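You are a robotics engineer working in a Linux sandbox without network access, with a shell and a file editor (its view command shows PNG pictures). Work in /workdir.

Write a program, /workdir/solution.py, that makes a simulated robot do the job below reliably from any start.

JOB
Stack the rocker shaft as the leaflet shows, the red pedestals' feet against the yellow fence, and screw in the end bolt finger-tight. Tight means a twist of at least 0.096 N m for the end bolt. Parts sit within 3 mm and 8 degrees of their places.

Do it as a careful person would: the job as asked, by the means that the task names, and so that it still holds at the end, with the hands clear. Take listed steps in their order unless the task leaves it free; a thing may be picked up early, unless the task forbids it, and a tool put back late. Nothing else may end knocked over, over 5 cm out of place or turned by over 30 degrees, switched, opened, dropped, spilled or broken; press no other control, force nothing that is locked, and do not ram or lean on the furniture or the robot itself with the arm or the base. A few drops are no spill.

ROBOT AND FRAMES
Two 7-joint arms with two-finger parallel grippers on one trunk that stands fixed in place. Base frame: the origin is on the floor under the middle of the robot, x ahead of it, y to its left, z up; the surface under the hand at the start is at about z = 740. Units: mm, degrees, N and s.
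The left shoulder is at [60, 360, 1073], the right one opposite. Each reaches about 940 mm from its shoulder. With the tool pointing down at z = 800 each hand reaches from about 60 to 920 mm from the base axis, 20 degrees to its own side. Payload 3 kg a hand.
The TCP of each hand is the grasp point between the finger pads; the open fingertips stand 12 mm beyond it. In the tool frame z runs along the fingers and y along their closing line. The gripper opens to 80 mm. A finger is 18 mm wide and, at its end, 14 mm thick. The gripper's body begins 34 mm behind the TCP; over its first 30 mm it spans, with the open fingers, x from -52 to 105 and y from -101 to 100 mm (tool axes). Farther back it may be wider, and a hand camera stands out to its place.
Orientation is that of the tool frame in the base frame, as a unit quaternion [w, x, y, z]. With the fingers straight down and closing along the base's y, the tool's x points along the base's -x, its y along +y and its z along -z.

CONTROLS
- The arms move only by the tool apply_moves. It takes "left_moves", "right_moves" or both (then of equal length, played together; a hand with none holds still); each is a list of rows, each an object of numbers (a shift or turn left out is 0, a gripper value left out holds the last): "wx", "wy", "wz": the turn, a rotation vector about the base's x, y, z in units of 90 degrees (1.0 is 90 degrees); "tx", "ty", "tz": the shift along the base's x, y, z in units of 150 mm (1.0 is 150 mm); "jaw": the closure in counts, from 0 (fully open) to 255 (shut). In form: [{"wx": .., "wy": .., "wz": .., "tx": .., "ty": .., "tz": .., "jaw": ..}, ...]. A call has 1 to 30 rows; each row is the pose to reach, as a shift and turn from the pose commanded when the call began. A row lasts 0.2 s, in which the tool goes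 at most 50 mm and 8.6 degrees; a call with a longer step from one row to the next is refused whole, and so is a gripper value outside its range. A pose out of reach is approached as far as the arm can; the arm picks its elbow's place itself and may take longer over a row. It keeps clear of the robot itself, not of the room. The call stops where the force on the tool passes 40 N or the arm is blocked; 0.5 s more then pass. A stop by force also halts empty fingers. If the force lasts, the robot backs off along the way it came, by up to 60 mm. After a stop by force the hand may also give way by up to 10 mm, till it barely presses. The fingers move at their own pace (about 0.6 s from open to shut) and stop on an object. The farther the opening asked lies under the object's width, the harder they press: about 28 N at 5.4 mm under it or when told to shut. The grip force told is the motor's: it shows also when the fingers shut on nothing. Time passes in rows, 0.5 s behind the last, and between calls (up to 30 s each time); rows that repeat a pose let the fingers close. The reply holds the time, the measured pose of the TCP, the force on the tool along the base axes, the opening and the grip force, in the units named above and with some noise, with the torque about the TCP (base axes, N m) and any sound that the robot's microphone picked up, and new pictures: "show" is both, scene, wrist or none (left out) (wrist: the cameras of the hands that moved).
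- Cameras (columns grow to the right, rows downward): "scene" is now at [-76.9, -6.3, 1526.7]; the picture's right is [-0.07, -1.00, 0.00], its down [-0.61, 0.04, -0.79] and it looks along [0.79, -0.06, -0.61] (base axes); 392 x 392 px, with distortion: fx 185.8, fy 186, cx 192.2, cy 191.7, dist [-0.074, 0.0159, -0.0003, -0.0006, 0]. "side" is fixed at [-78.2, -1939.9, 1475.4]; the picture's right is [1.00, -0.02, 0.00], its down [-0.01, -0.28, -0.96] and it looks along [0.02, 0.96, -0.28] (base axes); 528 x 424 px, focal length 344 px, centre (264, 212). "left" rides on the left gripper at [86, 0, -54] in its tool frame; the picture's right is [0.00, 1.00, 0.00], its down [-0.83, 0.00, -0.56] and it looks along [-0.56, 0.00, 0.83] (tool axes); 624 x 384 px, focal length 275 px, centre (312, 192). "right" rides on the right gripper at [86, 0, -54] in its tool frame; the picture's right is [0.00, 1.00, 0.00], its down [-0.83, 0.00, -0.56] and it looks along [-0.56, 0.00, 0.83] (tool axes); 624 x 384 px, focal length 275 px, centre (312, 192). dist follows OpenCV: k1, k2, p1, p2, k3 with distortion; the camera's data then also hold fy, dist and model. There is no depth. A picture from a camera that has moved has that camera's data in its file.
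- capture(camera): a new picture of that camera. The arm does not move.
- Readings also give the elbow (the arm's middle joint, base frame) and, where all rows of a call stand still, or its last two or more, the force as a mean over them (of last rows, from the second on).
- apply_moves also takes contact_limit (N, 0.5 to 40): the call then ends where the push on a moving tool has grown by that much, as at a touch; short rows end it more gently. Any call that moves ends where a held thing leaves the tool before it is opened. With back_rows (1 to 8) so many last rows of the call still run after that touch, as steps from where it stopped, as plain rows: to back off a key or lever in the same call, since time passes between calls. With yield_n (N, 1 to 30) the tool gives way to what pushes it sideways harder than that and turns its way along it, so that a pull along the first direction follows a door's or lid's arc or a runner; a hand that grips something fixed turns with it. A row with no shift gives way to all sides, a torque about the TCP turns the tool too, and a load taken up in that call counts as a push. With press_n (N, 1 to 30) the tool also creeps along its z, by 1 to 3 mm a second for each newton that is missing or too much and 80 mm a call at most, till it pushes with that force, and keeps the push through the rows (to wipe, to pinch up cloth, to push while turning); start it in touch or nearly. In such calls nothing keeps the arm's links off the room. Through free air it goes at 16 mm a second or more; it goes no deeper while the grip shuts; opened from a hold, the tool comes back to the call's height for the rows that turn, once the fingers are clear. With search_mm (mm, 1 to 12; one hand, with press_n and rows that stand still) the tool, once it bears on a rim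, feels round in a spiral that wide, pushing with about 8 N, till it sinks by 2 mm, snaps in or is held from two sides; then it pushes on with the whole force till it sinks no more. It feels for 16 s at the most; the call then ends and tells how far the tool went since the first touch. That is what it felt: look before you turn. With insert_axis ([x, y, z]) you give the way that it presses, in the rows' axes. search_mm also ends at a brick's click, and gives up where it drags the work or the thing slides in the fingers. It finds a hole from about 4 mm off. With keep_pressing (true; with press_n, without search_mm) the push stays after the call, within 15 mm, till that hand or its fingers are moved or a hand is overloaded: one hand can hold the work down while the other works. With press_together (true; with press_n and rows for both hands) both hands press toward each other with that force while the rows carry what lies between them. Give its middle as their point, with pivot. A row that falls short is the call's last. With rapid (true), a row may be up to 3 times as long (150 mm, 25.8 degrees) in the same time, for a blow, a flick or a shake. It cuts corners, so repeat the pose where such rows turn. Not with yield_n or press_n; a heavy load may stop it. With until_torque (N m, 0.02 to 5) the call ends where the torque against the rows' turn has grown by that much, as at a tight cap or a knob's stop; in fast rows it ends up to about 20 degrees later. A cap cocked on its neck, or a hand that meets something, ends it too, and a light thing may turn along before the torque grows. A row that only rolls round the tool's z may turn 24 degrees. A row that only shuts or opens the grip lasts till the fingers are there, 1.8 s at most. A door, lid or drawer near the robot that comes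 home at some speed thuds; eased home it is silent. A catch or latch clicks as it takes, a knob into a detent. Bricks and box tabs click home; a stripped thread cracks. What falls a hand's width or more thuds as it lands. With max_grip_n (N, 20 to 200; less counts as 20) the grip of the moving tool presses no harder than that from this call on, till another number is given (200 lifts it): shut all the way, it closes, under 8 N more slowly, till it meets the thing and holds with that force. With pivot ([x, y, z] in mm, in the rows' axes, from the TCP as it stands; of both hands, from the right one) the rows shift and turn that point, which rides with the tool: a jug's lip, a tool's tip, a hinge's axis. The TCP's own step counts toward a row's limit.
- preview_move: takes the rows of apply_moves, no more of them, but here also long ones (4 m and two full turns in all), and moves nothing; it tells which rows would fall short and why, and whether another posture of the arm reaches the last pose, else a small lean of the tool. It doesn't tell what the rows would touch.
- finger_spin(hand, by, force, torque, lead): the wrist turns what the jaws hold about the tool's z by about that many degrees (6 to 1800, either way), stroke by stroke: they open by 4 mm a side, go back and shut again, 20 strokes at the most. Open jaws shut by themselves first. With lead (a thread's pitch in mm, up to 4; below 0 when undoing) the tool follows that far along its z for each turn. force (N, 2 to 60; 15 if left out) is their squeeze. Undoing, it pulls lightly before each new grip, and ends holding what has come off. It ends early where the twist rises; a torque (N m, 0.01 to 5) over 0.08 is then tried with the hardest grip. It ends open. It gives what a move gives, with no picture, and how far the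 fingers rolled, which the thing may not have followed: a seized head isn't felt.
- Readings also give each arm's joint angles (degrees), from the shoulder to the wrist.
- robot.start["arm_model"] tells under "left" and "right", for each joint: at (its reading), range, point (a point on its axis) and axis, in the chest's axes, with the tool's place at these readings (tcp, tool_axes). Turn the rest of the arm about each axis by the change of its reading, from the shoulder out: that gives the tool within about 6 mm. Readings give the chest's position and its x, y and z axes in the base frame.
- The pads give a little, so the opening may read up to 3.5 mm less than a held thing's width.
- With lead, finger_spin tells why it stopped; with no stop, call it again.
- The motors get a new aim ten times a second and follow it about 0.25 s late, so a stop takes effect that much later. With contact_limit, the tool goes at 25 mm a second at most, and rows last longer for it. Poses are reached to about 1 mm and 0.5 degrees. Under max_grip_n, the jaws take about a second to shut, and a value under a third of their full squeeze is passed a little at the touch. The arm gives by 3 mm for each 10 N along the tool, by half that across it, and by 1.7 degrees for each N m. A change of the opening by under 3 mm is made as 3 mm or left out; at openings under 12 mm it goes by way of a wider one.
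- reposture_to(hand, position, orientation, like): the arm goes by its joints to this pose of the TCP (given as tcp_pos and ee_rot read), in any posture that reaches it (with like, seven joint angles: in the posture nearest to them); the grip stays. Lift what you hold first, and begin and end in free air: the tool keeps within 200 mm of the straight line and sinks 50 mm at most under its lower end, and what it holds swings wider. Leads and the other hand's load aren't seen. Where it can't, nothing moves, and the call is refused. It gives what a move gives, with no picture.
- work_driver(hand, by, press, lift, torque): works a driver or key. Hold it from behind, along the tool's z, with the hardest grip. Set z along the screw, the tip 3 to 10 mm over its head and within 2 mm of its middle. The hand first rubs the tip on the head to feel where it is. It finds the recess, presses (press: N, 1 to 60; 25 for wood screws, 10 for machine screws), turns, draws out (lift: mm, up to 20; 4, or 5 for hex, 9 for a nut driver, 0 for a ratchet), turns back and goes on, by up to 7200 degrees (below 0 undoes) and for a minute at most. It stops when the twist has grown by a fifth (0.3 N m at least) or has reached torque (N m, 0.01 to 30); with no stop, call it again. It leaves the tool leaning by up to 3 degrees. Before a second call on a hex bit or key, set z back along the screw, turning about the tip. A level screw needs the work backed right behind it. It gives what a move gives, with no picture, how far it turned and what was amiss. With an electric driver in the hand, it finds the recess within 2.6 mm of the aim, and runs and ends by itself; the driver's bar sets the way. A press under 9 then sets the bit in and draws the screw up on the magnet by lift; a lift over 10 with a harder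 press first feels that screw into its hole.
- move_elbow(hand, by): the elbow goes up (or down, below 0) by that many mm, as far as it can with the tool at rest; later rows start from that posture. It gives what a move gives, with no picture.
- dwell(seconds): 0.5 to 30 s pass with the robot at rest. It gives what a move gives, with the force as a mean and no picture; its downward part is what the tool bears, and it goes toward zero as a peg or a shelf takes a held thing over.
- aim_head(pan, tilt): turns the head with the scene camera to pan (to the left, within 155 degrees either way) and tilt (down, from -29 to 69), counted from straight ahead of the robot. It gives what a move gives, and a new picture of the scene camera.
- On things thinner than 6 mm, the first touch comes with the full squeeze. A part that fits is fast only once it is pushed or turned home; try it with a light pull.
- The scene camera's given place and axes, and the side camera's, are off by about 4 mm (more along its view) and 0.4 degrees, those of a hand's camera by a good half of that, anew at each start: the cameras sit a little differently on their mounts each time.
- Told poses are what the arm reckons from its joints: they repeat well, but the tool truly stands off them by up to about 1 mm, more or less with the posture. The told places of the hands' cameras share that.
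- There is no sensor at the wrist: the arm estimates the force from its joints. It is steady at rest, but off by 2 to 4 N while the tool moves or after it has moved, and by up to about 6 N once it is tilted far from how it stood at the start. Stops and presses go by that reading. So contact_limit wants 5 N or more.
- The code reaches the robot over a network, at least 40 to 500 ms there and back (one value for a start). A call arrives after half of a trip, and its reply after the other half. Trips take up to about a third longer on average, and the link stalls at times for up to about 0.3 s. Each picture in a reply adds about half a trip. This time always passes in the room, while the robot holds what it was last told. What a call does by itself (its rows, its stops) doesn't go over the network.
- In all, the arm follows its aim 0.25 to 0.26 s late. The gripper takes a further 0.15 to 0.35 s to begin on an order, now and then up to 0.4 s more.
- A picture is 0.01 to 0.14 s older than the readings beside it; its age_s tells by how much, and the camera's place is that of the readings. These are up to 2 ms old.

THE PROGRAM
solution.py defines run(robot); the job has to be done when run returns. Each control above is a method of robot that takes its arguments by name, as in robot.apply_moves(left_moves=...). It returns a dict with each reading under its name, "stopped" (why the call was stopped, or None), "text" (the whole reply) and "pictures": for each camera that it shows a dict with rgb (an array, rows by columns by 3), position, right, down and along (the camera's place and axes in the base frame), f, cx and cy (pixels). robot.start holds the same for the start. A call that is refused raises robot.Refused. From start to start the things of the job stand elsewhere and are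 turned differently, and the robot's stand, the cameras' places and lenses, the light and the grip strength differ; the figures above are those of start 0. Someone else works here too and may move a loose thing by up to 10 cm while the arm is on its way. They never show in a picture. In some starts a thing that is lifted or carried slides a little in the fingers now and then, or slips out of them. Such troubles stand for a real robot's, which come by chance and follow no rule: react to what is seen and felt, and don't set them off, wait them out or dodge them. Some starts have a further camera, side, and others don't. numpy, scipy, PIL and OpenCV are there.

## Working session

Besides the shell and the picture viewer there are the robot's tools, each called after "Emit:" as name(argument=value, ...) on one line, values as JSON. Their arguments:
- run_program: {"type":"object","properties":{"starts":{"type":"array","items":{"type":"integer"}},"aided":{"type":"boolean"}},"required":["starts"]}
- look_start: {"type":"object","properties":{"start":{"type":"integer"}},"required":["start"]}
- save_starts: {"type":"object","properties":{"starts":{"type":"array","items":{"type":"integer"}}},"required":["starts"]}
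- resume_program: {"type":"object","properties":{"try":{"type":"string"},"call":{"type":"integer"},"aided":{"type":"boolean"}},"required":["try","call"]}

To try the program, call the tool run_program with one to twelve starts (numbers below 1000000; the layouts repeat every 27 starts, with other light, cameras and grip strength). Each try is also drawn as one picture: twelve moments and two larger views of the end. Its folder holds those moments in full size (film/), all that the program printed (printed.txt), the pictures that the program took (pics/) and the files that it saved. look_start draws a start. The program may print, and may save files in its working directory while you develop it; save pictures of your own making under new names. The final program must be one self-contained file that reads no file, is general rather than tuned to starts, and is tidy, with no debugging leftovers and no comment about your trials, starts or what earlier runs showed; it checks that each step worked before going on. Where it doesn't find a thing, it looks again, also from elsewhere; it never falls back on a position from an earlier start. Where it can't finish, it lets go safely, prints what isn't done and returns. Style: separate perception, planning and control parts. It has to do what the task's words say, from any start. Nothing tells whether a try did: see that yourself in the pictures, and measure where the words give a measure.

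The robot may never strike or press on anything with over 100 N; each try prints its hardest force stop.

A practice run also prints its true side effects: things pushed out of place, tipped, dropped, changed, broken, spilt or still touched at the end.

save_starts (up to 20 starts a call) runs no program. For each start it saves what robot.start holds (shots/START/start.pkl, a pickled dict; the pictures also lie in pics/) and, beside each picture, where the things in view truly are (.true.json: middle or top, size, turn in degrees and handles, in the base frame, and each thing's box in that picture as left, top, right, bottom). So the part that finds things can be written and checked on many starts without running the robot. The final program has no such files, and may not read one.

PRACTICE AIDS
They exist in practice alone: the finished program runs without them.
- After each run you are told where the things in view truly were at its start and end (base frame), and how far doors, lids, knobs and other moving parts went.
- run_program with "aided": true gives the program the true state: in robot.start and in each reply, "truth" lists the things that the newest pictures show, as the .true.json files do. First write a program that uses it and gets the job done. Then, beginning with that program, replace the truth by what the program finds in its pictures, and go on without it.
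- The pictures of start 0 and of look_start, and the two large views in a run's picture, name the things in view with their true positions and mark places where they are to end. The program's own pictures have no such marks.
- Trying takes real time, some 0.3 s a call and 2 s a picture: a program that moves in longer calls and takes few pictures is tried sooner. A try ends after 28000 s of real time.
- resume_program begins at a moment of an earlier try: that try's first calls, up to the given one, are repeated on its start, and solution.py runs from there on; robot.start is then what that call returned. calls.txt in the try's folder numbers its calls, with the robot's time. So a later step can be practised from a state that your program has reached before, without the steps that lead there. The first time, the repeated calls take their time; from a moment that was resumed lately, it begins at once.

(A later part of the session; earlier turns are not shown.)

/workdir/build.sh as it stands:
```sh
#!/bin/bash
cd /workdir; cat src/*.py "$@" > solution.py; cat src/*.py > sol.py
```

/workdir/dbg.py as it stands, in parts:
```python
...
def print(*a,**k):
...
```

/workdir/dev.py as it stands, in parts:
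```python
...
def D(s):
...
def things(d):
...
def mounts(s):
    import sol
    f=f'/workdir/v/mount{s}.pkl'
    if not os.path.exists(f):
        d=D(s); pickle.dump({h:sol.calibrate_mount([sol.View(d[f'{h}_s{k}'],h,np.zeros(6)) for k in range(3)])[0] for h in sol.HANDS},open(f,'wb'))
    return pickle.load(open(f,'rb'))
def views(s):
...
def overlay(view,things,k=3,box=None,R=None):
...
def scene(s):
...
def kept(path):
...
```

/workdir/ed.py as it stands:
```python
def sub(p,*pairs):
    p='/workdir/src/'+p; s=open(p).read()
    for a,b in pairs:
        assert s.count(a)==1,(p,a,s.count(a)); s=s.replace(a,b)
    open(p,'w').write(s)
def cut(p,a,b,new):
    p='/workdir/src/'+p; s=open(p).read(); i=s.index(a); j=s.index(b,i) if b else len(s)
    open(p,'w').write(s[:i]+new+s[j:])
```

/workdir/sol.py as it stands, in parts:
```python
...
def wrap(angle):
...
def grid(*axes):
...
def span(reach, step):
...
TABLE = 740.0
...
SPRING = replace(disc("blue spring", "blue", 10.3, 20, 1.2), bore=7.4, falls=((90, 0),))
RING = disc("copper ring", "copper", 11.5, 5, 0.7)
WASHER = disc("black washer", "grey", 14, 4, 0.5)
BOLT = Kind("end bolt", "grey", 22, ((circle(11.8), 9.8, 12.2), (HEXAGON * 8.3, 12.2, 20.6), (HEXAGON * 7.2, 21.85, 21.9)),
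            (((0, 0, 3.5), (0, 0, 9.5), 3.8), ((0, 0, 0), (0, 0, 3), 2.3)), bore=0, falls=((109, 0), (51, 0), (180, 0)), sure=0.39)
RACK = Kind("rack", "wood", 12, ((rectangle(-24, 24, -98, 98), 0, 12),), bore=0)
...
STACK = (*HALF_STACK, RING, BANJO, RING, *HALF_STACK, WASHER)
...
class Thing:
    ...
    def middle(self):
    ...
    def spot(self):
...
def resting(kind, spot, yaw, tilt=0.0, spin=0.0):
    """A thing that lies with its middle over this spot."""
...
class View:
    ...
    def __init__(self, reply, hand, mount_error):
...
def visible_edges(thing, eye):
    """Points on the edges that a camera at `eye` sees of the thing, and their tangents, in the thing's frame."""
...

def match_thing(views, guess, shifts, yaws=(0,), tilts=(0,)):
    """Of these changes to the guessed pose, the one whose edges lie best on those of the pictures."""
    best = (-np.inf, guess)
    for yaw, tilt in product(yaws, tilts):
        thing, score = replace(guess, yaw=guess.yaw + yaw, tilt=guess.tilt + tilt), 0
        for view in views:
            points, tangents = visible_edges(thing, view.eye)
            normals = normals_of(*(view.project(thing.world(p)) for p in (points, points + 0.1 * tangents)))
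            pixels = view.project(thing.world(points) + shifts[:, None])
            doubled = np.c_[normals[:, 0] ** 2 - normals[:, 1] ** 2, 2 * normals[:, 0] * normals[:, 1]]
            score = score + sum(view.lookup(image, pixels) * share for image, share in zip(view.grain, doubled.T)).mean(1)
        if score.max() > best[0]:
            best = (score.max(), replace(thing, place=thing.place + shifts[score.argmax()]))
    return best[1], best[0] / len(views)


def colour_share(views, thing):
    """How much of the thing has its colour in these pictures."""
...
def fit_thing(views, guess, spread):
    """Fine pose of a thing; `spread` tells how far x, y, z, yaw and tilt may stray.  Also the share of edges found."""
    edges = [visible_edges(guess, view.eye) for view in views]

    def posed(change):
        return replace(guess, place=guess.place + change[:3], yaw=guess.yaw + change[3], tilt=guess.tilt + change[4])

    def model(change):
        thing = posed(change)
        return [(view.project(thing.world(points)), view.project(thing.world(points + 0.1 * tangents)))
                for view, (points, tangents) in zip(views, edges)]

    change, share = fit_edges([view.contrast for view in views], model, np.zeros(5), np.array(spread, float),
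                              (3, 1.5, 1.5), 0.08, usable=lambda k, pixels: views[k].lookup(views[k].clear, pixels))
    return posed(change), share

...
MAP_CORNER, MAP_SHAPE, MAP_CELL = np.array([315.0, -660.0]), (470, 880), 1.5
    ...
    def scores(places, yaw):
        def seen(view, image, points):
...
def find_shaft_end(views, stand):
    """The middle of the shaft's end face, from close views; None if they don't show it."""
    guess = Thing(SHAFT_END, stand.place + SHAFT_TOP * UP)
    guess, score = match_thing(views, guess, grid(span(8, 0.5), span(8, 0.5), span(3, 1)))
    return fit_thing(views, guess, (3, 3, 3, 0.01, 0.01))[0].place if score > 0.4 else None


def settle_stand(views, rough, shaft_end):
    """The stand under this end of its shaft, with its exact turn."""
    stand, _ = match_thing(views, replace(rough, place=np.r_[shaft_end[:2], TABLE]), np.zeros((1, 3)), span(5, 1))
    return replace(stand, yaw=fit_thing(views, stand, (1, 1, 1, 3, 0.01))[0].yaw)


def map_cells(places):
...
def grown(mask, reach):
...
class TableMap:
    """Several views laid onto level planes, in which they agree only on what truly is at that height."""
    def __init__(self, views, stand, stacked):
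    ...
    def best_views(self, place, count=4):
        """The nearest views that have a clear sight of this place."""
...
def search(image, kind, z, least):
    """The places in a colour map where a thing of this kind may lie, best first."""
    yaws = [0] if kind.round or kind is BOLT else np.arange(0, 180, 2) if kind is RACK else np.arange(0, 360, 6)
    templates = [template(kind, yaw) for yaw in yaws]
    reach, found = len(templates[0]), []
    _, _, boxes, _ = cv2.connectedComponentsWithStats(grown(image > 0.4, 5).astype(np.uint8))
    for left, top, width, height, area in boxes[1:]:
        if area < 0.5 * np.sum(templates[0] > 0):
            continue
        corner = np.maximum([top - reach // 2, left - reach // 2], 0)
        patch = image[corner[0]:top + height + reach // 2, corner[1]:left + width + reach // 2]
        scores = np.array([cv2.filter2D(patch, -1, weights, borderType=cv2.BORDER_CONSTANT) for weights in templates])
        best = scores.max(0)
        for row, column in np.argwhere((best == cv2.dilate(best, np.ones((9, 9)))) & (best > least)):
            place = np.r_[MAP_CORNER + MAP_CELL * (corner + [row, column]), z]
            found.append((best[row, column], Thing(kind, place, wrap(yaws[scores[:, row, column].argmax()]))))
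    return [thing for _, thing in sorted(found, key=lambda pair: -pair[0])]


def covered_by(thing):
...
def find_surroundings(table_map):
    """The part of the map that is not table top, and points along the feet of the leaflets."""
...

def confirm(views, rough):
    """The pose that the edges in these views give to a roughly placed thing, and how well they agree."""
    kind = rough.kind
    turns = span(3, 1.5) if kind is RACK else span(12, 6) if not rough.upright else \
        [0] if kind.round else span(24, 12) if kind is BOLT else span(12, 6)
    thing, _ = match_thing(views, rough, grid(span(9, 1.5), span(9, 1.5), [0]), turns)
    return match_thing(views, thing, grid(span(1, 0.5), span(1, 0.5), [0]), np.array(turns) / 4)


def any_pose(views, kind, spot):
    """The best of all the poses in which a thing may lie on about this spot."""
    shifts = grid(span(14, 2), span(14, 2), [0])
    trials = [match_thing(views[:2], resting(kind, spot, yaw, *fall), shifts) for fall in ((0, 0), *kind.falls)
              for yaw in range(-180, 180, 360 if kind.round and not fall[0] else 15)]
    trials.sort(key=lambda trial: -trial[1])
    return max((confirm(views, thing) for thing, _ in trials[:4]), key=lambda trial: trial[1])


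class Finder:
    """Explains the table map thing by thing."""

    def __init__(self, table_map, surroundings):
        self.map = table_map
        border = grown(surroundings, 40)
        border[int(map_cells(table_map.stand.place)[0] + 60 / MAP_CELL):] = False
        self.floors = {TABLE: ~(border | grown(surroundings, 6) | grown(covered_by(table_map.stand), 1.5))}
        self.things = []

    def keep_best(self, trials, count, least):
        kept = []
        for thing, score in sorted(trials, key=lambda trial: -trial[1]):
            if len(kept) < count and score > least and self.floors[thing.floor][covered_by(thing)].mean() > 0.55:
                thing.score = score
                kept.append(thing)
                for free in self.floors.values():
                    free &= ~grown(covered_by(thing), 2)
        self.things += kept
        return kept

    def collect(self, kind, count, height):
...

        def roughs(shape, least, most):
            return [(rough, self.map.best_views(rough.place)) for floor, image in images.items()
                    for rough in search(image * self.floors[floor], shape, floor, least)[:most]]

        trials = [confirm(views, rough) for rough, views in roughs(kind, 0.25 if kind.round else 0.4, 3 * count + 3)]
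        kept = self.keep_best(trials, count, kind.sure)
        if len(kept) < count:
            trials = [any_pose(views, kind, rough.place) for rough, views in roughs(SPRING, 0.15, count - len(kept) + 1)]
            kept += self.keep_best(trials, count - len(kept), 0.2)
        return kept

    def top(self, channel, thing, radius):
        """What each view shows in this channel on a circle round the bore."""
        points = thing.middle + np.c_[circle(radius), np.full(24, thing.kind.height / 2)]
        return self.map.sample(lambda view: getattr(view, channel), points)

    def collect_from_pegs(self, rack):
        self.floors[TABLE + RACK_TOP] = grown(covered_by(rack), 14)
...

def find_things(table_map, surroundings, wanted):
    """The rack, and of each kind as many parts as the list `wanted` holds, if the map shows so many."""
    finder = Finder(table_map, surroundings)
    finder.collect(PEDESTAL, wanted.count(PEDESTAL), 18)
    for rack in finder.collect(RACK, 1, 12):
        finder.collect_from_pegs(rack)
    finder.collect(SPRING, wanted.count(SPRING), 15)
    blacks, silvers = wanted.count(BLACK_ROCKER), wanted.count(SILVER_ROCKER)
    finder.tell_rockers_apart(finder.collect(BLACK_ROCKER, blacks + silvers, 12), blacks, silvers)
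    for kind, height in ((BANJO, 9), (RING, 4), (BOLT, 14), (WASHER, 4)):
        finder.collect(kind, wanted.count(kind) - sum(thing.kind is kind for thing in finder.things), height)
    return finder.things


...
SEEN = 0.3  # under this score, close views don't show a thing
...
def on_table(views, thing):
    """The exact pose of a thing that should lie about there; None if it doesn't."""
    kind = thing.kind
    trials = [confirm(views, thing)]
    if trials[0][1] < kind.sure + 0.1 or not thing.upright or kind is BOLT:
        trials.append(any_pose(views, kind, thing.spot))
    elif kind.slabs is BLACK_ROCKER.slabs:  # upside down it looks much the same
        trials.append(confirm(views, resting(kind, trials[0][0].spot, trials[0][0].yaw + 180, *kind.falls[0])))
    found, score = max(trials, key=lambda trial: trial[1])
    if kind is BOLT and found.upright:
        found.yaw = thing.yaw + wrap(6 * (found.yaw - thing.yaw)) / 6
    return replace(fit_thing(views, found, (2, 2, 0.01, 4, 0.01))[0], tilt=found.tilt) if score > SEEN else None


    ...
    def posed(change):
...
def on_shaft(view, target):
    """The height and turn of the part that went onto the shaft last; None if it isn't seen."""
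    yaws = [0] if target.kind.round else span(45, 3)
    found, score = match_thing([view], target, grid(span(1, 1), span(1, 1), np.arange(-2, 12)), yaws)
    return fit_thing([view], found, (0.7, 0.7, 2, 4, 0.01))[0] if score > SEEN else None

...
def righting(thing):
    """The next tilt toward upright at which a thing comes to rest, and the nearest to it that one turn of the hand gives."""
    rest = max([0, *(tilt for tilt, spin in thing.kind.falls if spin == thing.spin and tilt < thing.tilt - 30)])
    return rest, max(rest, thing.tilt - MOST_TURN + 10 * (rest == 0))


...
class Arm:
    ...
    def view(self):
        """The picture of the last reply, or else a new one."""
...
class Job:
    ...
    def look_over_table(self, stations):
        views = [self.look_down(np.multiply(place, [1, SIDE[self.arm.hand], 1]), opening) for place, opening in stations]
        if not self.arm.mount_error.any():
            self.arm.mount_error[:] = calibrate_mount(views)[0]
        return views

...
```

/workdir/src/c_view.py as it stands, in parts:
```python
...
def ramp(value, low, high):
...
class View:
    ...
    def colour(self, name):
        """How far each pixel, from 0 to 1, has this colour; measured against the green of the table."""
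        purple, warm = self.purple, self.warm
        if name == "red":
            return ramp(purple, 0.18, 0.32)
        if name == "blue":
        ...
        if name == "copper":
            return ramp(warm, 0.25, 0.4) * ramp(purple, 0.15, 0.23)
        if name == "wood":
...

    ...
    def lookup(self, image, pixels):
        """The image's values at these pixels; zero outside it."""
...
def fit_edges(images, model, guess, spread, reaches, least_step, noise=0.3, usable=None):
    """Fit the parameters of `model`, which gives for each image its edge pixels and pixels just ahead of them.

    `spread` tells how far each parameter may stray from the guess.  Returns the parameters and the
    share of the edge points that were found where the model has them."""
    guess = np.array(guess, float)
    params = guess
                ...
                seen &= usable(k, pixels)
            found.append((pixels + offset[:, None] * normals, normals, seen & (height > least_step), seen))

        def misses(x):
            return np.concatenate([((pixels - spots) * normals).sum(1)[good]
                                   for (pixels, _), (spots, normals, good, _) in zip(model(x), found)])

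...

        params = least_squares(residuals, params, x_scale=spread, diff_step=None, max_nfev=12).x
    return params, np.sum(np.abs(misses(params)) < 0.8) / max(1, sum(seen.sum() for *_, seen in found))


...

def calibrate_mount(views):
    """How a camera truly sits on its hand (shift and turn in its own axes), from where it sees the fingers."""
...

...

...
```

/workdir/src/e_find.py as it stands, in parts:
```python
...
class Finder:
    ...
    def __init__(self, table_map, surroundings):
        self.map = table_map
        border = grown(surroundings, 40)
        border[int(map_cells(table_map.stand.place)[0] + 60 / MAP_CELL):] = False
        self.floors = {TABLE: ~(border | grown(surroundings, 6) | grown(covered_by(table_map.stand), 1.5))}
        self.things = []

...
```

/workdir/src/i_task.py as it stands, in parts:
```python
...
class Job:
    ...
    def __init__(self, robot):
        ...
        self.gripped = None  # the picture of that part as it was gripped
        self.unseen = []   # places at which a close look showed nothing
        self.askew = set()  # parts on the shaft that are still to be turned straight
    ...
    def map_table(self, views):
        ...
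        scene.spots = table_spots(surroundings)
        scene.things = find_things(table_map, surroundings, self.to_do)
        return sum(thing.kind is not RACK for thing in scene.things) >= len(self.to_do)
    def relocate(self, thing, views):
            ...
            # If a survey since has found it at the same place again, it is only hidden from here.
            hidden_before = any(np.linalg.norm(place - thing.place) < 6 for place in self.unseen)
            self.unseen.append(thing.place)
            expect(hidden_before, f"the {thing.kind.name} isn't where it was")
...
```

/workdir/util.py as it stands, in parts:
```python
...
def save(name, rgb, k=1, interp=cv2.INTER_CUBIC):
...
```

View /workdir/v/a.png

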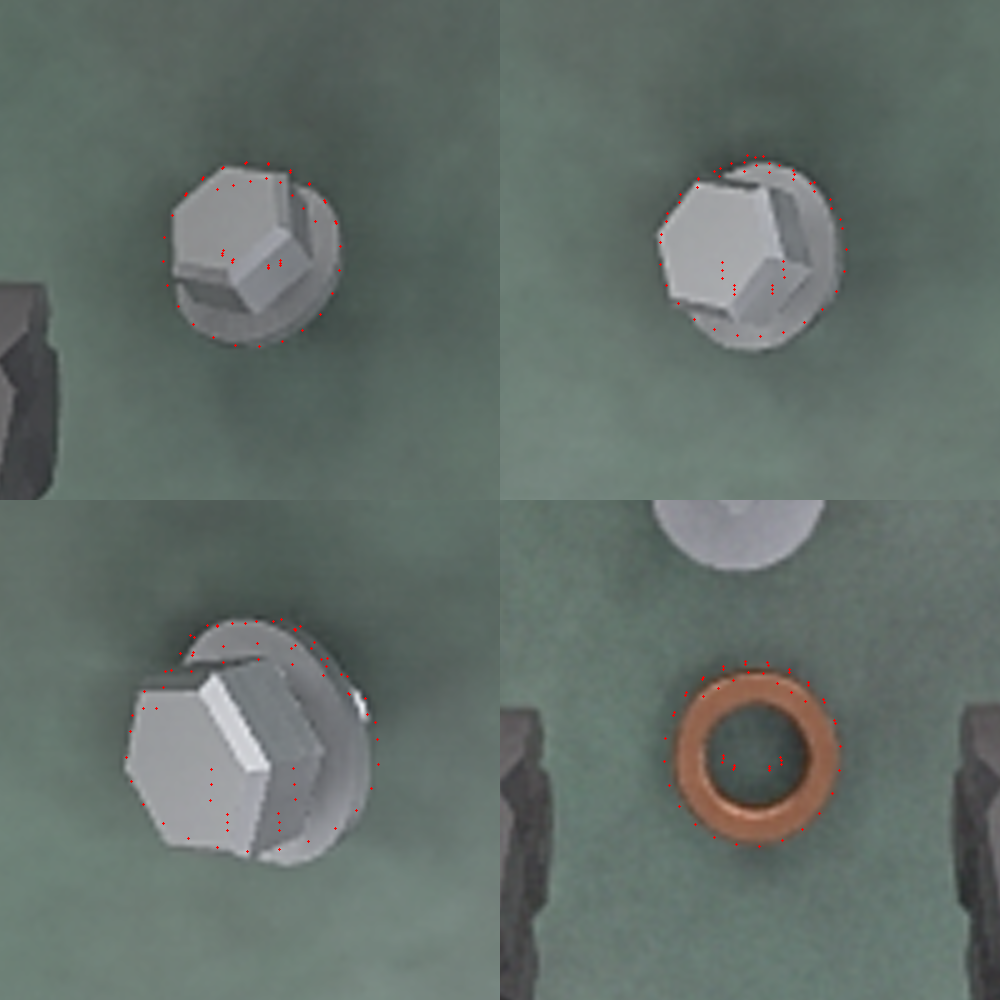

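```bash
cd /workdir; export OMP_NUM_THREADS=1; grep -n "fit_thing(\|match_thing(" src/*.py | cut -c1-200; ./lg.sh 028_start7 | grep touch | cut -c1-80;  ./lg.sh 028_start21 | grep "touch\|spun\|pull" | cut -c1-80; python3 - <<'E'
from ed import *
sub('b_parts.py',("falls=((109, 0), (51, 0), (180, 0))","falls=((109, 0), (46, 0), (46, 20), (46, 40), (180, 0))"),
("(((0, 0, 3.5), (0, 0, 9.5), 3.8), ((0, 0, 0), (0, 0, 3), 2.3))","(((0, 0, 3), (0, 0, 9.5), 3.8), ((0, 0, 0), (0, 0, 2.5), 2.3))"))
sub('c_view.py',("return ramp(warm, 0.25, 0.4) * ramp(purple, 0.15, 0.23)","return ramp(warm, 0.16, 0.28) * ramp(purple, 0.05, 0.12) * ramp(purple, 0.31, 0.24)"))
sub('d_fit.py',("yaws=(0,), tilts=(0,)):","yaws=(0,), spins=(0,)):"),
("""    for yaw, tilt in product(yaws, tilts):
        thing, score = replace(guess, yaw=guess.yaw + yaw, tilt=guess.tilt + tilt), 0""","""    for yaw, spin in product(yaws, spins):
        thing, score = replace(guess, yaw=guess.yaw + yaw, spin=guess.spin + spin), 0"""),
('''how far x, y, z, yaw and tilt may stray.  Also the share of edges found."""''','''how far x, y, z, yaw and spin may stray."""'''),
("yaw=guess.yaw + change[3], tilt=guess.tilt + change[4])","yaw=guess.yaw + change[3], spin=guess.spin + change[4])"),
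("""    change, share = fit_edges([view.contrast for view in views], model, np.zeros(5), np.array(spread, float),
                              (3, 1.5, 1.5), 0.08, usable=lambda k, pixels: views[k].lookup(views[k].clear, pixels))
    return posed(change), share""","""    return posed(fit_edges([view.contrast for view in views], model, np.zeros(5), np.array(spread, float), (3, 1.5, 1.5), 0.08,
                           usable=lambda k, pixels: views[k].lookup(views[k].clear, pixels)))"""))
sub('c_view.py',('''    `spread` tells how far each parameter may stray from the guess.  Returns the parameters and the
    share of the edge points that were found where the model has them."""''','''    `spread` tells how far each parameter may stray from the guess."""'''),
("    return params, np.sum(np.abs(misses(params)) < 0.8) / max(1, sum(seen.sum() for *_, seen in found))","    return params"),
("normals, seen & (height > least_step), seen))","normals, seen & (height > least_step)))"),
("(spots, normals, good, _) in zip","(spots, normals, good) in zip"),(", diff_step=None",""))
sub('i_task.py',("calibrate_mount(views)[0]","calibrate_mount(views)"))
sub('e_find.py',("(3, 3, 3, 0.01, 0.01))[0].place","(3, 3, 3, 0.01, 0.01)).place"),("(1, 1, 1, 3, 0.01))[0].yaw","(1, 1, 1, 3, 0.01)).yaw"))
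cut('e_find.py','def confirm(views','class Finder','''def confirm(views, rough):
    """The pose that the edges in these views give to a roughly placed thing, and how well edges and colour agree."""
    kind = rough.kind
    turns = span(3, 1.5) if kind is RACK else span(12, 6) if not rough.upright else \\
        [0] if kind.round else span(24, 12) if kind is BOLT else span(12, 6)
    thing, _ = match_thing(views, rough, grid(span(9, 1.5), span(9, 1.5), [0]), turns)
    thing, score = match_thing(views, thing, grid(span(1, 0.5), span(1, 0.5), [0]), np.array(turns) / 4,
                               span(7, 7) if rolls(thing) else [0])
    return thing, score * ramp(colour_share(views, thing), 0.2, 0.45)


def rolls(thing):
    return thing.kind is BOLT and 25 < thing.tilt < 70


def likeliest(views, trials):
    """These poses of one thing with their scores, in order: a pose that explains more edges counts for more."""
    return sorted(trials, key=lambda trial: -trial[1] * np.sqrt(sum(len(visible_edges(trial[0], view.eye)[0]) for view in views)))


def any_pose(views, kind, spot):
    """The best of all the poses in which a thing may lie on about this spot."""
    shifts = grid(span(14, 2), span(14, 2), [0])
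    trials = [match_thing(views[:2], resting(kind, spot, yaw, *fall), shifts) for fall in ((0, 0), *kind.falls)
              for yaw in range(-180, 180, 360 if kind.round and not fall[0] else 15)]
    return likeliest(views, [confirm(views, thing) for thing, _ in likeliest(views[:2], trials)[:5]])[0]


''')
sub('e_look.py',("""    found, score = max(trials, key=lambda trial: trial[1])
""","""    found, score = likeliest(views, trials)[0]
"""),("""    return replace(fit_thing(views, found, (2, 2, 0.01, 4, 0.01))[0], tilt=found.tilt) if score > SEEN else None""",
"""    return fit_thing(views, found, (2, 2, 0.01, 4, 6 if rolls(found) else 0.001)) if score > SEEN else None"""),
("(0.7, 0.7, 2, 4, 0.01))[0] if","(0.7, 0.7, 2, 4, 0.01)) if"))
sub('g_plan.py',("if spin == thing.spin and tilt","if abs(spin - thing.spin) < 45 and tilt"))
E
./build.sh dbg.py; cat > t31.py <<'E'
from dev import *
import sol, collections
from sol import *
ims=[]
for f in ('028_start18/019','028_start18/020','028_start18/021','028_start15/019'):
    V,t,_=kept(f'runs/{f}_table.pkl'); o=[]
    t=resting(BOLT,t.spot*[1,1,0]+[0,0,740],0)
    a=on_table(V,t); print(f,a.place,a.yaw,a.tilt,a.spin,match_thing(V,a,np.zeros((1,3)))[1])
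    if a.tilt<70:
      for tl in (38,42,46,50,54):
        b,s=confirm(V,resting(BOLT,a.spot,a.yaw,tl,a.spin)); b=fit_thing(V,b,(2,2,.01,4,6)); print('  ',tl,b.place,round(b.yaw),round(b.spin),'%.2f'%match_thing(V,b,np.zeros((1,3)))[1])
    ims.append(overlay(V[-1],[a],5,R=(40,40)))
save('a',np.hstack(ims))
for f in ('028_start15/016','028_start15/001','028_start18/001','028_start4/001','028_start18/016'):
    V,st,n=kept(f'runs/{f}_survey.pkl'); M=TableMap(V,st,0); sur,lf=find_surroundings(M); T=find_things(M,sur,list(STACK)+[BOLT])
    print(f,len(T),[(t.kind.name,t.place.round(),t.tilt,round(t.score,2)) for t in T if t.kind in (RING,WASHER,BOLT)])
E
python3 t31.py
```

```text
src/d_fit.py:49:def match_thing(views, guess, shifts, yaws=(0,), tilts=(0,)):
src/d_fit.py:73:def fit_thing(views, guess, spread):
src/e_find.py:32:    guess, score = match_thing(views, guess, grid(span(8, 0.5), span(8, 0.5), span(3, 1)))
src/e_find.py:33:    return fit_thing(views, guess, (3, 3, 3, 0.01, 0.01))[0].place if score > 0.4 else None
src/e_find.py:38:    stand, _ = match_thing(views, replace(rough, place=np.r_[shaft_end[:2], TABLE]), np.zeros((1, 3)), span(5, 1))
src/e_find.py:39:    return replace(stand, yaw=fit_thing(views, stand, (1, 1, 1, 3, 0.01))[0].yaw)
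src/e_find.py:172:    thing, _ = match_thing(views, rough, grid(span(9, 1.5), span(9, 1.5), [0]), turns)
src/e_find.py:173:    return match_thing(views, thing, grid(span(1, 0.5), span(1, 0.5), [0]), np.array(turns) / 4)
src/e_find.py:179:    trials = [match_thing(views[:2], resting(kind, spot, yaw, *fall), shifts) for fall in ((0, 0), *kind.falls)
src/e_find.py:235:            thing, score = match_thing(views, Thing(WASHER if duller else RING, place), shifts)
src/e_look.py:27:    return replace(fit_thing(views, found, (2, 2, 0.01, 4, 0.01))[0], tilt=found.tilt) if score > SEEN else None
src/e_look.py:60:    found, score = match_thing([view], target, grid(span(1, 1), span(1, 1), np.arange(-2, 12)), yaws)
src/e_look.py:61:    return fit_thing([view], found, (0.7, 0.7, 2, 4, 0.01))[0] if score > SEEN else None
[32 108] touch [0.4,-0.47,0.79,-0.32,0.12,0.32] [0.4 0. 0.4] 15.6 []
[36 114] touch [0.4,-0.47,1.09,0.25,-0.12,0.41] [0.3 -0.2 0.1] 15.6 []
[40 120] touch [3.9,-0.47,3.39,-0.32,-0.04,0.48] [-0.1 0.1 0.2] 15.6 []
[44 126] touch [0.3,3.23,3.49,0.17,-0.2,0.0] [0.1 0.1 0.3] 15.6 []
[48 133] touch [-4.5,0.23,3.49,0.25,0.28,0.0] [0.5 -0.2 0.5] 15.6 []
[52 140] touch [0.4,-0.37,1.29,-0.24,-0.2,-0.0] [-0.1 -0.1 -0.5] 15.6 []
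[32 111] touch [-0.1,-0.41,-0.63,0.02,0.13,0.32] [-1.4 -3.8 1.1] 16.0 []
[36 117] touch [-0.2,-0.31,-0.53,0.02,-0.35,0.0] [-4.6 -0.9 0.9] 16.0 []
[40 123] touch [3.5,-0.01,1.87,0.02,0.21,0.24] [0.3 -0.7 2.6] 16.0 []
[44 129] touch [-0.4,3.29,1.87,0.02,0.05,-0.08] [1.1 -1.2 2.9] 16.0 []
[48 136] touch [-3.9,0.09,1.77,0.02,-0.35,0.0] [0.5 -1. 1.2] 16.0 []
[52 142] touch [-0.4,-0.41,-0.23,0.02,0.13,0.32] [-1.3 0.9 1.2] 16.0 []
[58 152] pull [-0.7,-0.01,-0.73,-120.11,0.12,0.1] [-0.1 -0.7 -4.3] 16.0 []
[62 218] spun [-0.4,0.49,-3.43,-170.58,0.01,0.54] [0.9 -2.8 0.9] 26.3 []
[64 281] spun [-0.3,-0.21,-6.63,-171.22,0.77,0.88] [0.3 -0.7 2.5] 26.3 []
[66 316] spun [-0.5,-0.11,-7.33,-0.96,0.87,-0.89] [0.7 0.6 -0.4] 26.6 []
028_start18/019 [458.88 -81.69 741.75] -13.83167773881275 46 11.811223339060883 0.5615254378191432
   38 [460.83 -81.01 741.39] -22 18 0.54
   42 [459.91 -81.76 741.51] -15 13 0.59
   46 [458.91 -81.59 741.74] -14 12 0.57
   50 [458.04 -81.58 742.8 ] -13 12 0.52
   54 [457.97 -80.55 743.85] -18 14 0.42
028_start18/020 [458.73 -81.02 741.72] -16.261639641477306 46 14.76321761275309 0.5282947184330935
   38 [461.05 -80.53 741.37] -27 21 0.53
   42 [459.98 -81.23 741.49] -18 15 0.54
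   46 [458.67 -81.24 741.75] -15 14 0.55
   50 [457.68 -81.4  742.82] -14 13 0.53
   54 [457.66 -81.43 743.87] -16 12 0.46
028_start18/021 [458.74 -81.16 741.72] -16.13754494521742 46 13.709497335533499 0.5101783588937863
   38 [460.98 -80.78 741.37] -26 22 0.50
   42 [459.7  -81.26 741.49] -19 16 0.51
   46 [458.72 -81.3  741.75] -16 13 0.51
   50 [457.86 -81.72 742.82] -14 11 0.49
   54 [457.37 -81.57 743.87] -15 11 0.44
028_start15/019 [ 505.78 -266.49  755.22] 20.89926047679404 109 -3.4167152741396707e-07 0.4465945422584134
028_start15/016 20 [('black washer', array([ 595., -222.,  764.]), 0.0, np.float64(0.73)), ('copper ring', array([ 590., -121.,  764.]), 0.0, np.float64(0.61)), ('copper ring', array([ 464., -134.,  740.]), 0.0, np.float64(0.79)), ('end bolt', array([ 520., -260.,  740.]), 0.0, np.float64(0.29))]
028_start15/001 20 [('black washer', array([ 595., -221.,  764.]), 0.0, np.float64(0.67)), ('copper ring', array([ 592., -171.,  764.]), 0.0, np.float64(0.6)), ('copper ring', array([ 589., -122.,  764.]), 0.0, np.float64(0.61)), ('end bolt', array([ 505., -261.,  742.]), 46, np.float64(0.3))]
028_start18/001 20 [('black washer', array([ 617., -187.,  764.]), 0.0, np.float64(0.68)), ('copper ring', array([ 617., -138.,  764.]), 0.0, np.float64(0.6)), ('copper ring', array([617., -89., 764.]), 0.0, np.float64(0.62)), ('end bolt', array([ 658., -273.,  755.]), 109, np.float64(0.42))]
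028_start4/001 20 [('black washer', array([439., -32., 764.]), 0.0, np.float64(0.73)), ('copper ring', array([428.,  17., 764.]), 0.0, np.float64(0.61)), ('copper ring', array([417.,  66., 764.]), 0.0, np.float64(0.58)), ('end bolt', array([ 461., -137.,  740.]), 0.0, np.float64(0.27))]
028_start18/016 20 [('copper ring', array([ 606., -131.,  764.]), 0.0, np.float64(0.57)), ('copper ring', array([ 599., -180.,  764.]), 0.0, np.float64(0.57)), ('end bolt', array([ 658., -273.,  755.]), 109, np.float64(0.41)), ('black washer', array([ 498., -174.,  740.]), 0.0, np.float64(0.65))]
```

View /workdir/v/a.png

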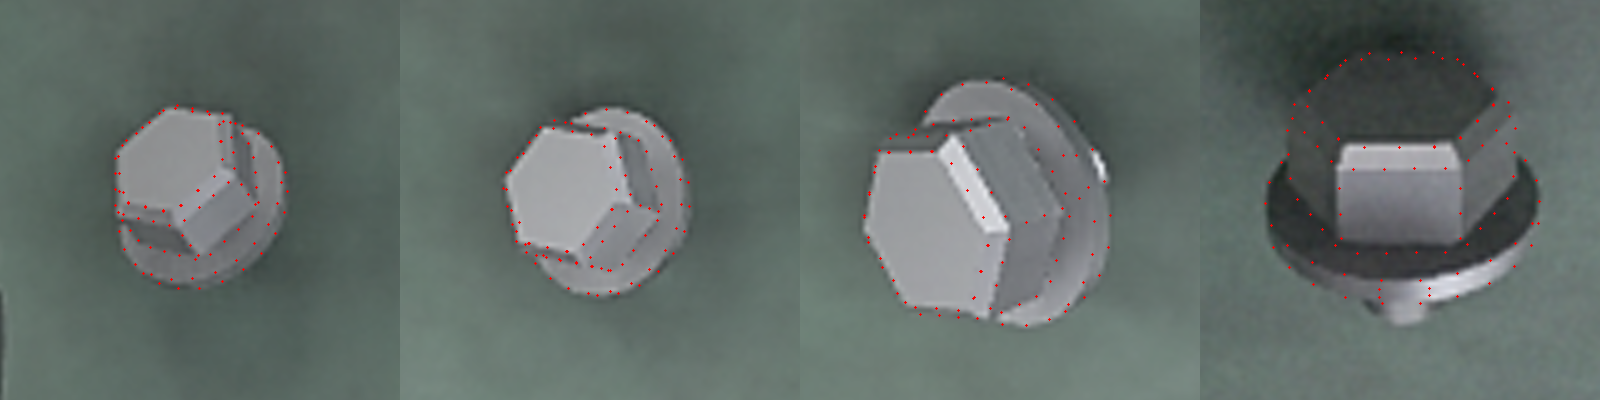

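```bash
cd /workdir; export OMP_NUM_THREADS=1; sed -i 's/(46, 0), (46, 20), (46, 40)/(44, 0), (44, 20), (44, 40)/' src/b_parts.py; ./build.sh dbg.py; cat > t32.py <<'E'
from dev import *
import sol, collections
from sol import *
ap=sol.any_pose
def any_pose(views,kind,spot):
    t,s=ap(views,kind,spot); print('   ',kind.name,spot.round(),'->',t.middle.round(),t.tilt,'%.2f raw %.2f col %.2f'%(s,match_thing(views,t,np.zeros((1,3)))[1],colour_share(views,t)),len(views))
    if kind is BOLT and spot[2]<745 and s>.22: ims.append(np.hstack([overlay(v,[t],6,R=(20,20)) for v in (views*4)[:4]]))
    return t,s
sol.any_pose=any_pose; ims=[]
for f in ('028_start15/016','028_start15/001','028_start18/001','028_start4/001'):
    print(f)
    V,st,n=kept(f'runs/{f}_survey.pkl'); M=TableMap(V,st,0); sur,lf=find_surroundings(M); T=find_things(M,sur,list(STACK)+[BOLT])
save('a',np.vstack(ims))
E
python3 t32.py
```

```text
028_start15/016
    end bolt [ 516. -262.  740.] -> [ 514. -263.  749.] 44 0.30 raw 0.30 col 0.77 4
    end bolt [994. -75. 740.] -> [1005.  -71.  750.] 44 0.17 raw 0.21 col 0.41 3
    end bolt [ 586. -252.  754.] -> [ 581. -228.  766.] 109 0.21 raw 0.21 col 0.62 4
    end bolt [ 591. -270.  754.] -> [ 596. -266.  765.] 0.0 0.11 raw 0.21 col 0.33 4
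028_start15/001
    end bolt [996. -74. 740.] -> [987. -89. 749.] 44 0.22 raw 0.22 col 0.94 2
    end bolt [ 516. -261.  740.] -> [ 513. -262.  749.] 44 0.31 raw 0.31 col 0.73 3
    end bolt [ 586. -250.  754.] -> [ 599. -266.  765.] 0.0 0.28 raw 0.29 col 0.45 4
    end bolt [ 591. -270.  754.] -> [ 599. -266.  765.] 0.0 0.28 raw 0.29 col 0.45 4
028_start18/001
    end bolt [ 664. -284.  740.] -> [ 664. -281.  752.] 109 0.42 raw 0.42 col 0.83 4
    end bolt [326. 638. 740.] -> [346. 637. 749.] 44 0.24 raw 0.24 col 0.62 1
    end bolt [ 633. -237.  754.] -> [ 618. -232.  765.] 0.0 0.22 raw 0.26 col 0.41 4
    end bolt [ 608. -216.  754.] -> [ 613. -230.  763.] 44 0.18 raw 0.19 col 0.43 4
028_start4/001
    end bolt [ 458. -134.  740.] -> [ 461. -137.  751.] 0.0 0.27 raw 0.27 col 0.73 3
    end bolt [994.  32. 740.] -> [984.  27. 752.] 109 0.15 raw 0.15 col 0.50 2
    end bolt [472. -80. 754.] -> [471. -71. 766.] 109 0.15 raw 0.21 col 0.37 3
    end bolt [438.  81. 754.] -> [432.  77. 766.] 109 0.22 raw 0.35 col 0.36 4
```

View /workdir/v/a.png

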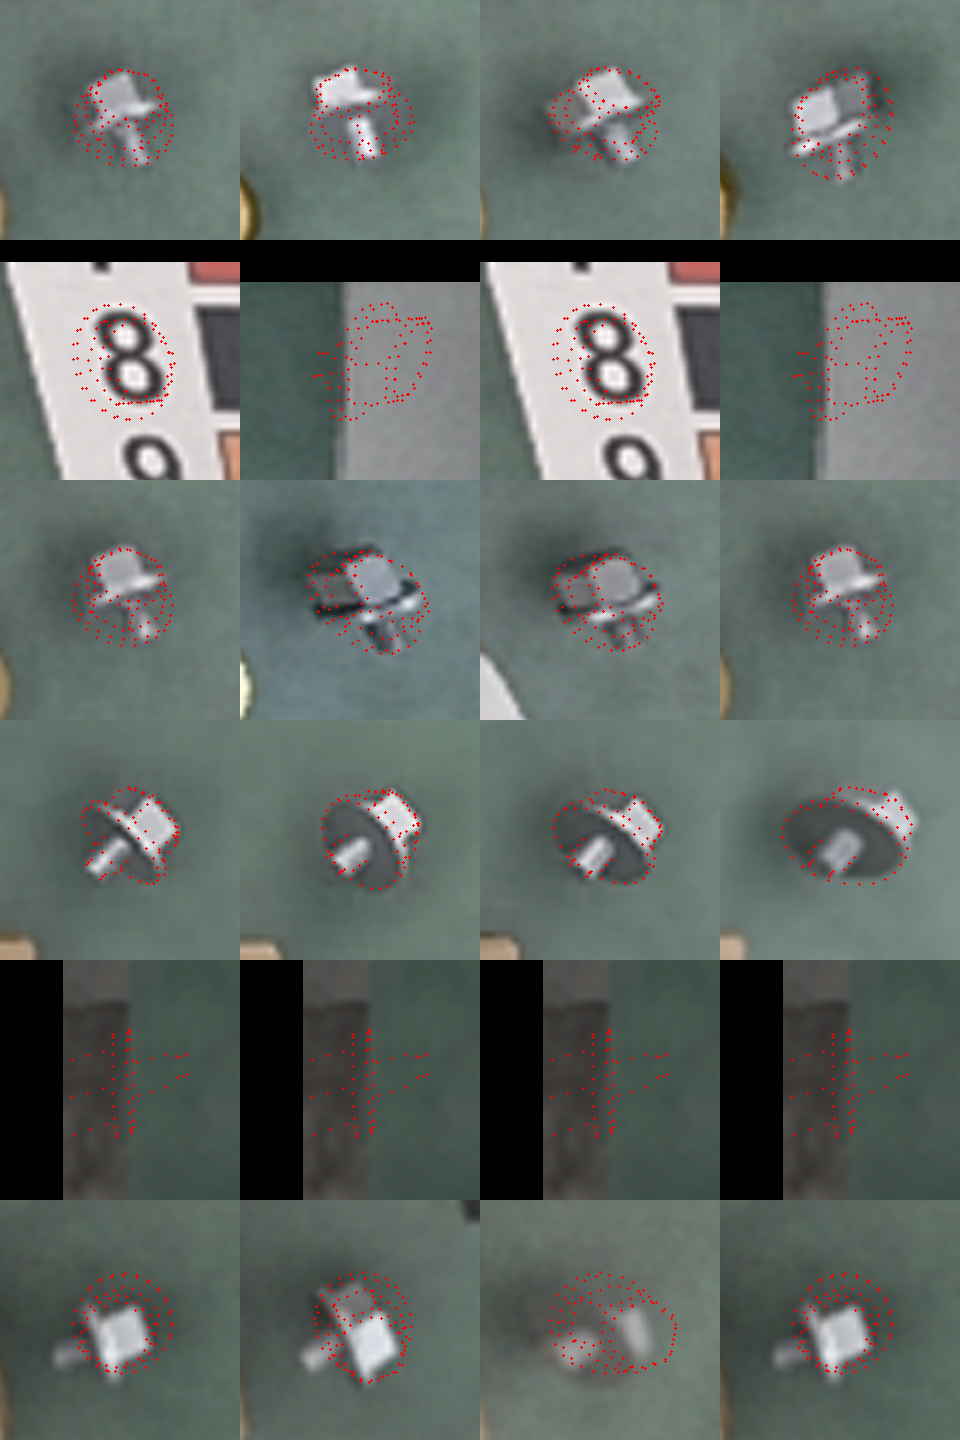

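```bash
cd /workdir; export OMP_NUM_THREADS=1; python3 - <<'E'
from ed import *
sub('e_find.py',("    return [thing for _, thing in sorted(found, key=lambda pair: -pair[0])]","    return sorted(found, key=lambda trial: -trial[1])"),
("found.append((best[row, column], Thing(kind, place, wrap(yaws[scores[:, row, column].argmax()]))))","found.append((Thing(kind, place, wrap(yaws[scores[:, row, column].argmax()])), best[row, column]))"),
('''where a thing of this kind may lie, best first."""''','''where a thing of this kind may lie, and how well it stands out there; best first."""'''))
cut('e_find.py','    def __init__(self, table_map, surroundings):','    def keep_best','''    def __init__(self, table_map, surroundings, refuted):
        self.map, self.refuted = table_map, refuted
        behind = int(map_cells(table_map.stand.place)[0] + 60 / MAP_CELL)
        border = grown(np.pad(surroundings[1:-1, 1:-1], 1, constant_values=True), 40)
        border[behind:] = grown(np.maximum.accumulate(surroundings[behind:]), 6)
        self.floors = {TABLE: ~(border | grown(covered_by(table_map.stand), 1.5))}
        self.things = []

''')
cut('e_find.py','        def roughs(shape, least, most):','    def top(self','''        def roughs(shape, least, most):
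            return [(rough, contrast, self.map.best_views(rough.place)) for floor, image in images.items()
                    for rough, contrast in search(image * self.floors[floor], shape, floor, least)[:most]]

        trials = [confirm(views, rough) for rough, _, views in roughs(kind, 0.25 if kind.round else 0.4, 3 * count + 3)]
        kept = self.keep_best(trials, count, kind.sure)
        if len(kept) < count:  # one may have fallen over, so any blot of its colour is worth a try
            trials = []
            for rough, contrast, views in roughs(SPRING, 0.15, count - len(kept) + 1 + len(self.refuted)):
                thing, score = any_pose(views, kind, rough.place)
                if all(np.linalg.norm(thing.spot - spot) > 20 for spot in self.refuted):
                    trials.append((thing, score + contrast / 2))
                print('  ',rough.place.round(),thing.tilt,'%.2f %.2f'%(score,contrast))
            kept += self.keep_best(trials, count - len(kept), 0.35)
        return kept

''')
sub('e_find.py',("def find_things(table_map, surroundings, wanted):","def find_things(table_map, surroundings, wanted, refuted=()):"),
('''if the map shows so many."""
    finder = Finder(table_map, surroundings)''','''if the map shows so many.

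    Near the `refuted` spots a faint likeness doesn't count."""
    finder = Finder(table_map, surroundings, refuted)'''))
E
./build.sh dbg.py; cat > t32.py <<'E'
from dev import *
from sol import *
for f in ('028_start15/016','028_start15/001','028_start18/001','028_start4/001','028_start4/004','028_start4/007'):
    print(f)
    V,st,n=kept(f'runs/{f}_survey.pkl'); M=TableMap(V,st,0); sur,lf=find_surroundings(M); T=find_things(M,sur,list(STACK)+[BOLT])
E
python3 t32.py
```

```text
028_start15/016
   [ 516. -262.  740.] 44 0.30 0.49
   [994. -75. 740.] 44 0.17 0.47
   [ 586. -252.  754.] 109 0.21 0.35
   [ 591. -270.  754.] 0.0 0.11 0.31
028_start15/001
   [996. -74. 740.] 44 0.22 0.59
   [ 516. -261.  740.] 44 0.31 0.56
   [ 586. -250.  754.] 0.0 0.28 0.41
   [ 591. -270.  754.] 0.0 0.28 0.38
028_start18/001
   [ 664. -284.  740.] 109 0.42 0.51
   [780. 636. 740.] 44 0.23 0.48
   [ 633. -237.  754.] 0.0 0.22 0.37
   [ 608. -216.  754.] 44 0.18 0.34
028_start4/001
   [ 458. -134.  740.] 0.0 0.27 0.67
   [994.  32. 740.] 109 0.15 0.34
   [472. -80. 754.] 109 0.15 0.31
   [438.  81. 754.] 109 0.22 0.24
028_start4/004
   [ 459. -134.  740.] 0.0 0.27 0.69
   [993.  30. 740.] 44 0.22 0.36
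   [474. -80. 754.] 109 0.16 0.35
   [438.  81. 754.] 109 0.22 0.25
028_start4/007
   [ 459. -134.  740.] 0.0 0.26 0.68
   [994.  60. 740.] 180 0.18 0.34
   [472. -80. 754.] 109 0.17 0.34
   [429.  -4. 754.] 44 0.31 0.26
```

```bash
cd /workdir; export OMP_NUM_THREADS=1; python3 - <<'E'
from ed import *
sub('e_find.py',("""        border = grown(np.pad(surroundings[1:-1, 1:-1], 1, constant_values=True), 40)
        border[behind:] = grown(np.maximum.accumulate(surroundings[behind:]), 6)
""","""        border = grown(surroundings, 40)
        border[behind:] = grown(np.maximum.accumulate(surroundings[behind:]), 6)
        border = np.pad(border[:-35, 35:-35], ((0, 35), (35, 35)), constant_values=True)
"""),("                print('  ',rough.place.round(),thing.tilt,'%.2f %.2f'%(score,contrast))\n",""))
sub('i_task.py',("find_things(table_map, surroundings, self.to_do)","find_things(table_map, surroundings, self.to_do, self.refuted)"),
("        self.unseen = []   # places at which a close look showed nothing","        self.refuted = []  # spots at which a close look showed nothing"),
("""            hidden_before = any(np.linalg.norm(place - thing.place) < 6 for place in self.unseen)
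            self.unseen.append(thing.place)""","""            hidden_before = any(np.linalg.norm(spot - thing.spot) < 6 for spot in self.refuted)
            self.refuted.append(thing.spot)"""))
E
sed -i 's/for k in range(3)\])\[0\] for/for k in range(3)]) for/' dev.py
./build.sh dbg.py; time python3 t7.py
```

```text
0 n=20 leaf 178@-210 t 12.6 0.81 0.65 0.76 0.54 0.60 0.60 0.69 0.57
1 n=20 leaf 148@-336 t 13.4 0.76 0.65 0.71 0.50 0.54 0.58 0.67 0.44
2 n=20 leaf 155@-16 t 12.0 0.76 0.61 0.72 0.58 0.52 0.58 0.72 0.50
3 n=20 leaf 161@-538 t 8.5 0.79 0.63 0.76 0.54 0.55 0.62 0.71 0.50
4 n=20 leaf 106@-498 t 32.3 0.75 0.61 0.75 0.55 0.57 0.56 0.63 0.65 end bolt 118 44
5 n=20 leaf 174@-34 t 12.8 0.77 0.51 0.75 0.56 0.51 0.52 0.69 0.48
6 n=20 leaf 139@496 t 19.7 0.77 0.59 0.71 0.54 0.62 0.59 0.62 0.90 end bolt 92 44
7 n=20 leaf 163@222 t 11.0 0.77 0.57 0.76 0.55 0.55 0.52 0.66 0.45
8 n=20 leaf 142@-471 t 20.4 0.71 0.58 0.65 0.43 0.55 0.50 0.61 0.79
9 n=20 leaf 179@258 t 21.0 0.72 0.59 0.74 0.53 0.56 0.60 0.66 0.95 end bolt 81 44
10 n=20 leaf 153@-88 t 11.3 0.78 0.61 0.70 0.53 0.56 0.56 0.69 0.51
11 n=20 leaf 177@-538 t 13.7 0.76 0.62 0.76 0.54 0.57 0.60 0.64 0.55
12 n=20 leaf 73@-597 t 11.7 0.80 0.66 0.72 0.53 0.57 0.54 0.66 0.49
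13 n=20 leaf 140@420 t 12.5 0.76 0.53 0.74 0.56 0.61 0.51 0.75 0.46
14 n=20 leaf 140@-178 t 11.6 0.74 0.63 0.66 0.51 0.55 0.55 0.72 0.49
15 n=20 leaf 173@370 t 18.2 0.77 0.57 0.73 0.56 0.51 0.61 0.64 0.55 end bolt 4 44
16 n=20 leaf 173@141 t 12.6 0.77 0.60 0.71 0.56 0.57 0.52 0.70 0.45
17 n=20 leaf 172@-530 t 12.2 0.73 0.67 0.75 0.52 0.54 0.63 0.71 0.46
18 n=20 leaf 162@478 t 21.0 0.78 0.67 0.73 0.53 0.56 0.62 0.65 0.68 end bolt -50 109
19 n=20 leaf 171@-156 t 11.5 0.75 0.62 0.74 0.55 0.51 0.58 0.61 0.50
20 n=20 leaf 139@146 t 13.8 0.72 0.69 0.97 0.53 0.61 0.65 0.64 0.51
21 n=20 leaf 157@15 t 12.2 0.73 0.60 0.75 0.49 0.57 0.50 0.65 0.50
22 n=20 leaf 167@118 t 14.5 0.76 0.67 0.89 0.54 0.58 0.57 0.67 0.49
23 n=20 leaf 173@280 t 10.9 0.73 0.64 0.70 0.48 0.56 0.52 0.65 0.48
24 n=20 leaf 159@-178 t 14.7 0.78 0.60 0.72 0.51 0.54 0.64 0.61 0.48
25 n=20 leaf 163@20 t 10.5 0.76 0.60 0.70 0.48 0.56 0.53 0.70 0.47
26 n=20 leaf 161@-543 t 11.3 0.74 0.56 0.70 0.50 0.58 0.62 0.61 0.43
real	3m21.177s
user	6m23.350s
sys	0m3.029s
```

```bash
cd /workdir; export OMP_NUM_THREADS=1; cat > t33.py <<'E'
from dev import *
from sol import *
ims=[]
for s in (6,8,9,26):
    sc=scene(s); m=TableMap(list(views(s).values()),sc.stand,0); t=[t for t in sc.things if t.kind is BOLT][0]
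    ims.append(np.hstack([overlay(v,[t],6,R=(20,18)) for v in (m.best_views(t.place)*4)[:4]])); print(s,t.place,t.tilt,[(u['centre'],u['tilt']) for u in things(D(s)) if 'bolt' in u['name']])
save('a',np.vstack(ims))
E
python3 t33.py
```

```text
6 [ 548.48 -469.88  741.5 ] 44 []
8 [ 499.5 -319.5  740. ] 0.0 []
9 [ 550.5  -342.64  741.5 ] 44 []
26 [ 546.5 -398.5  740. ] 0.0 []
```

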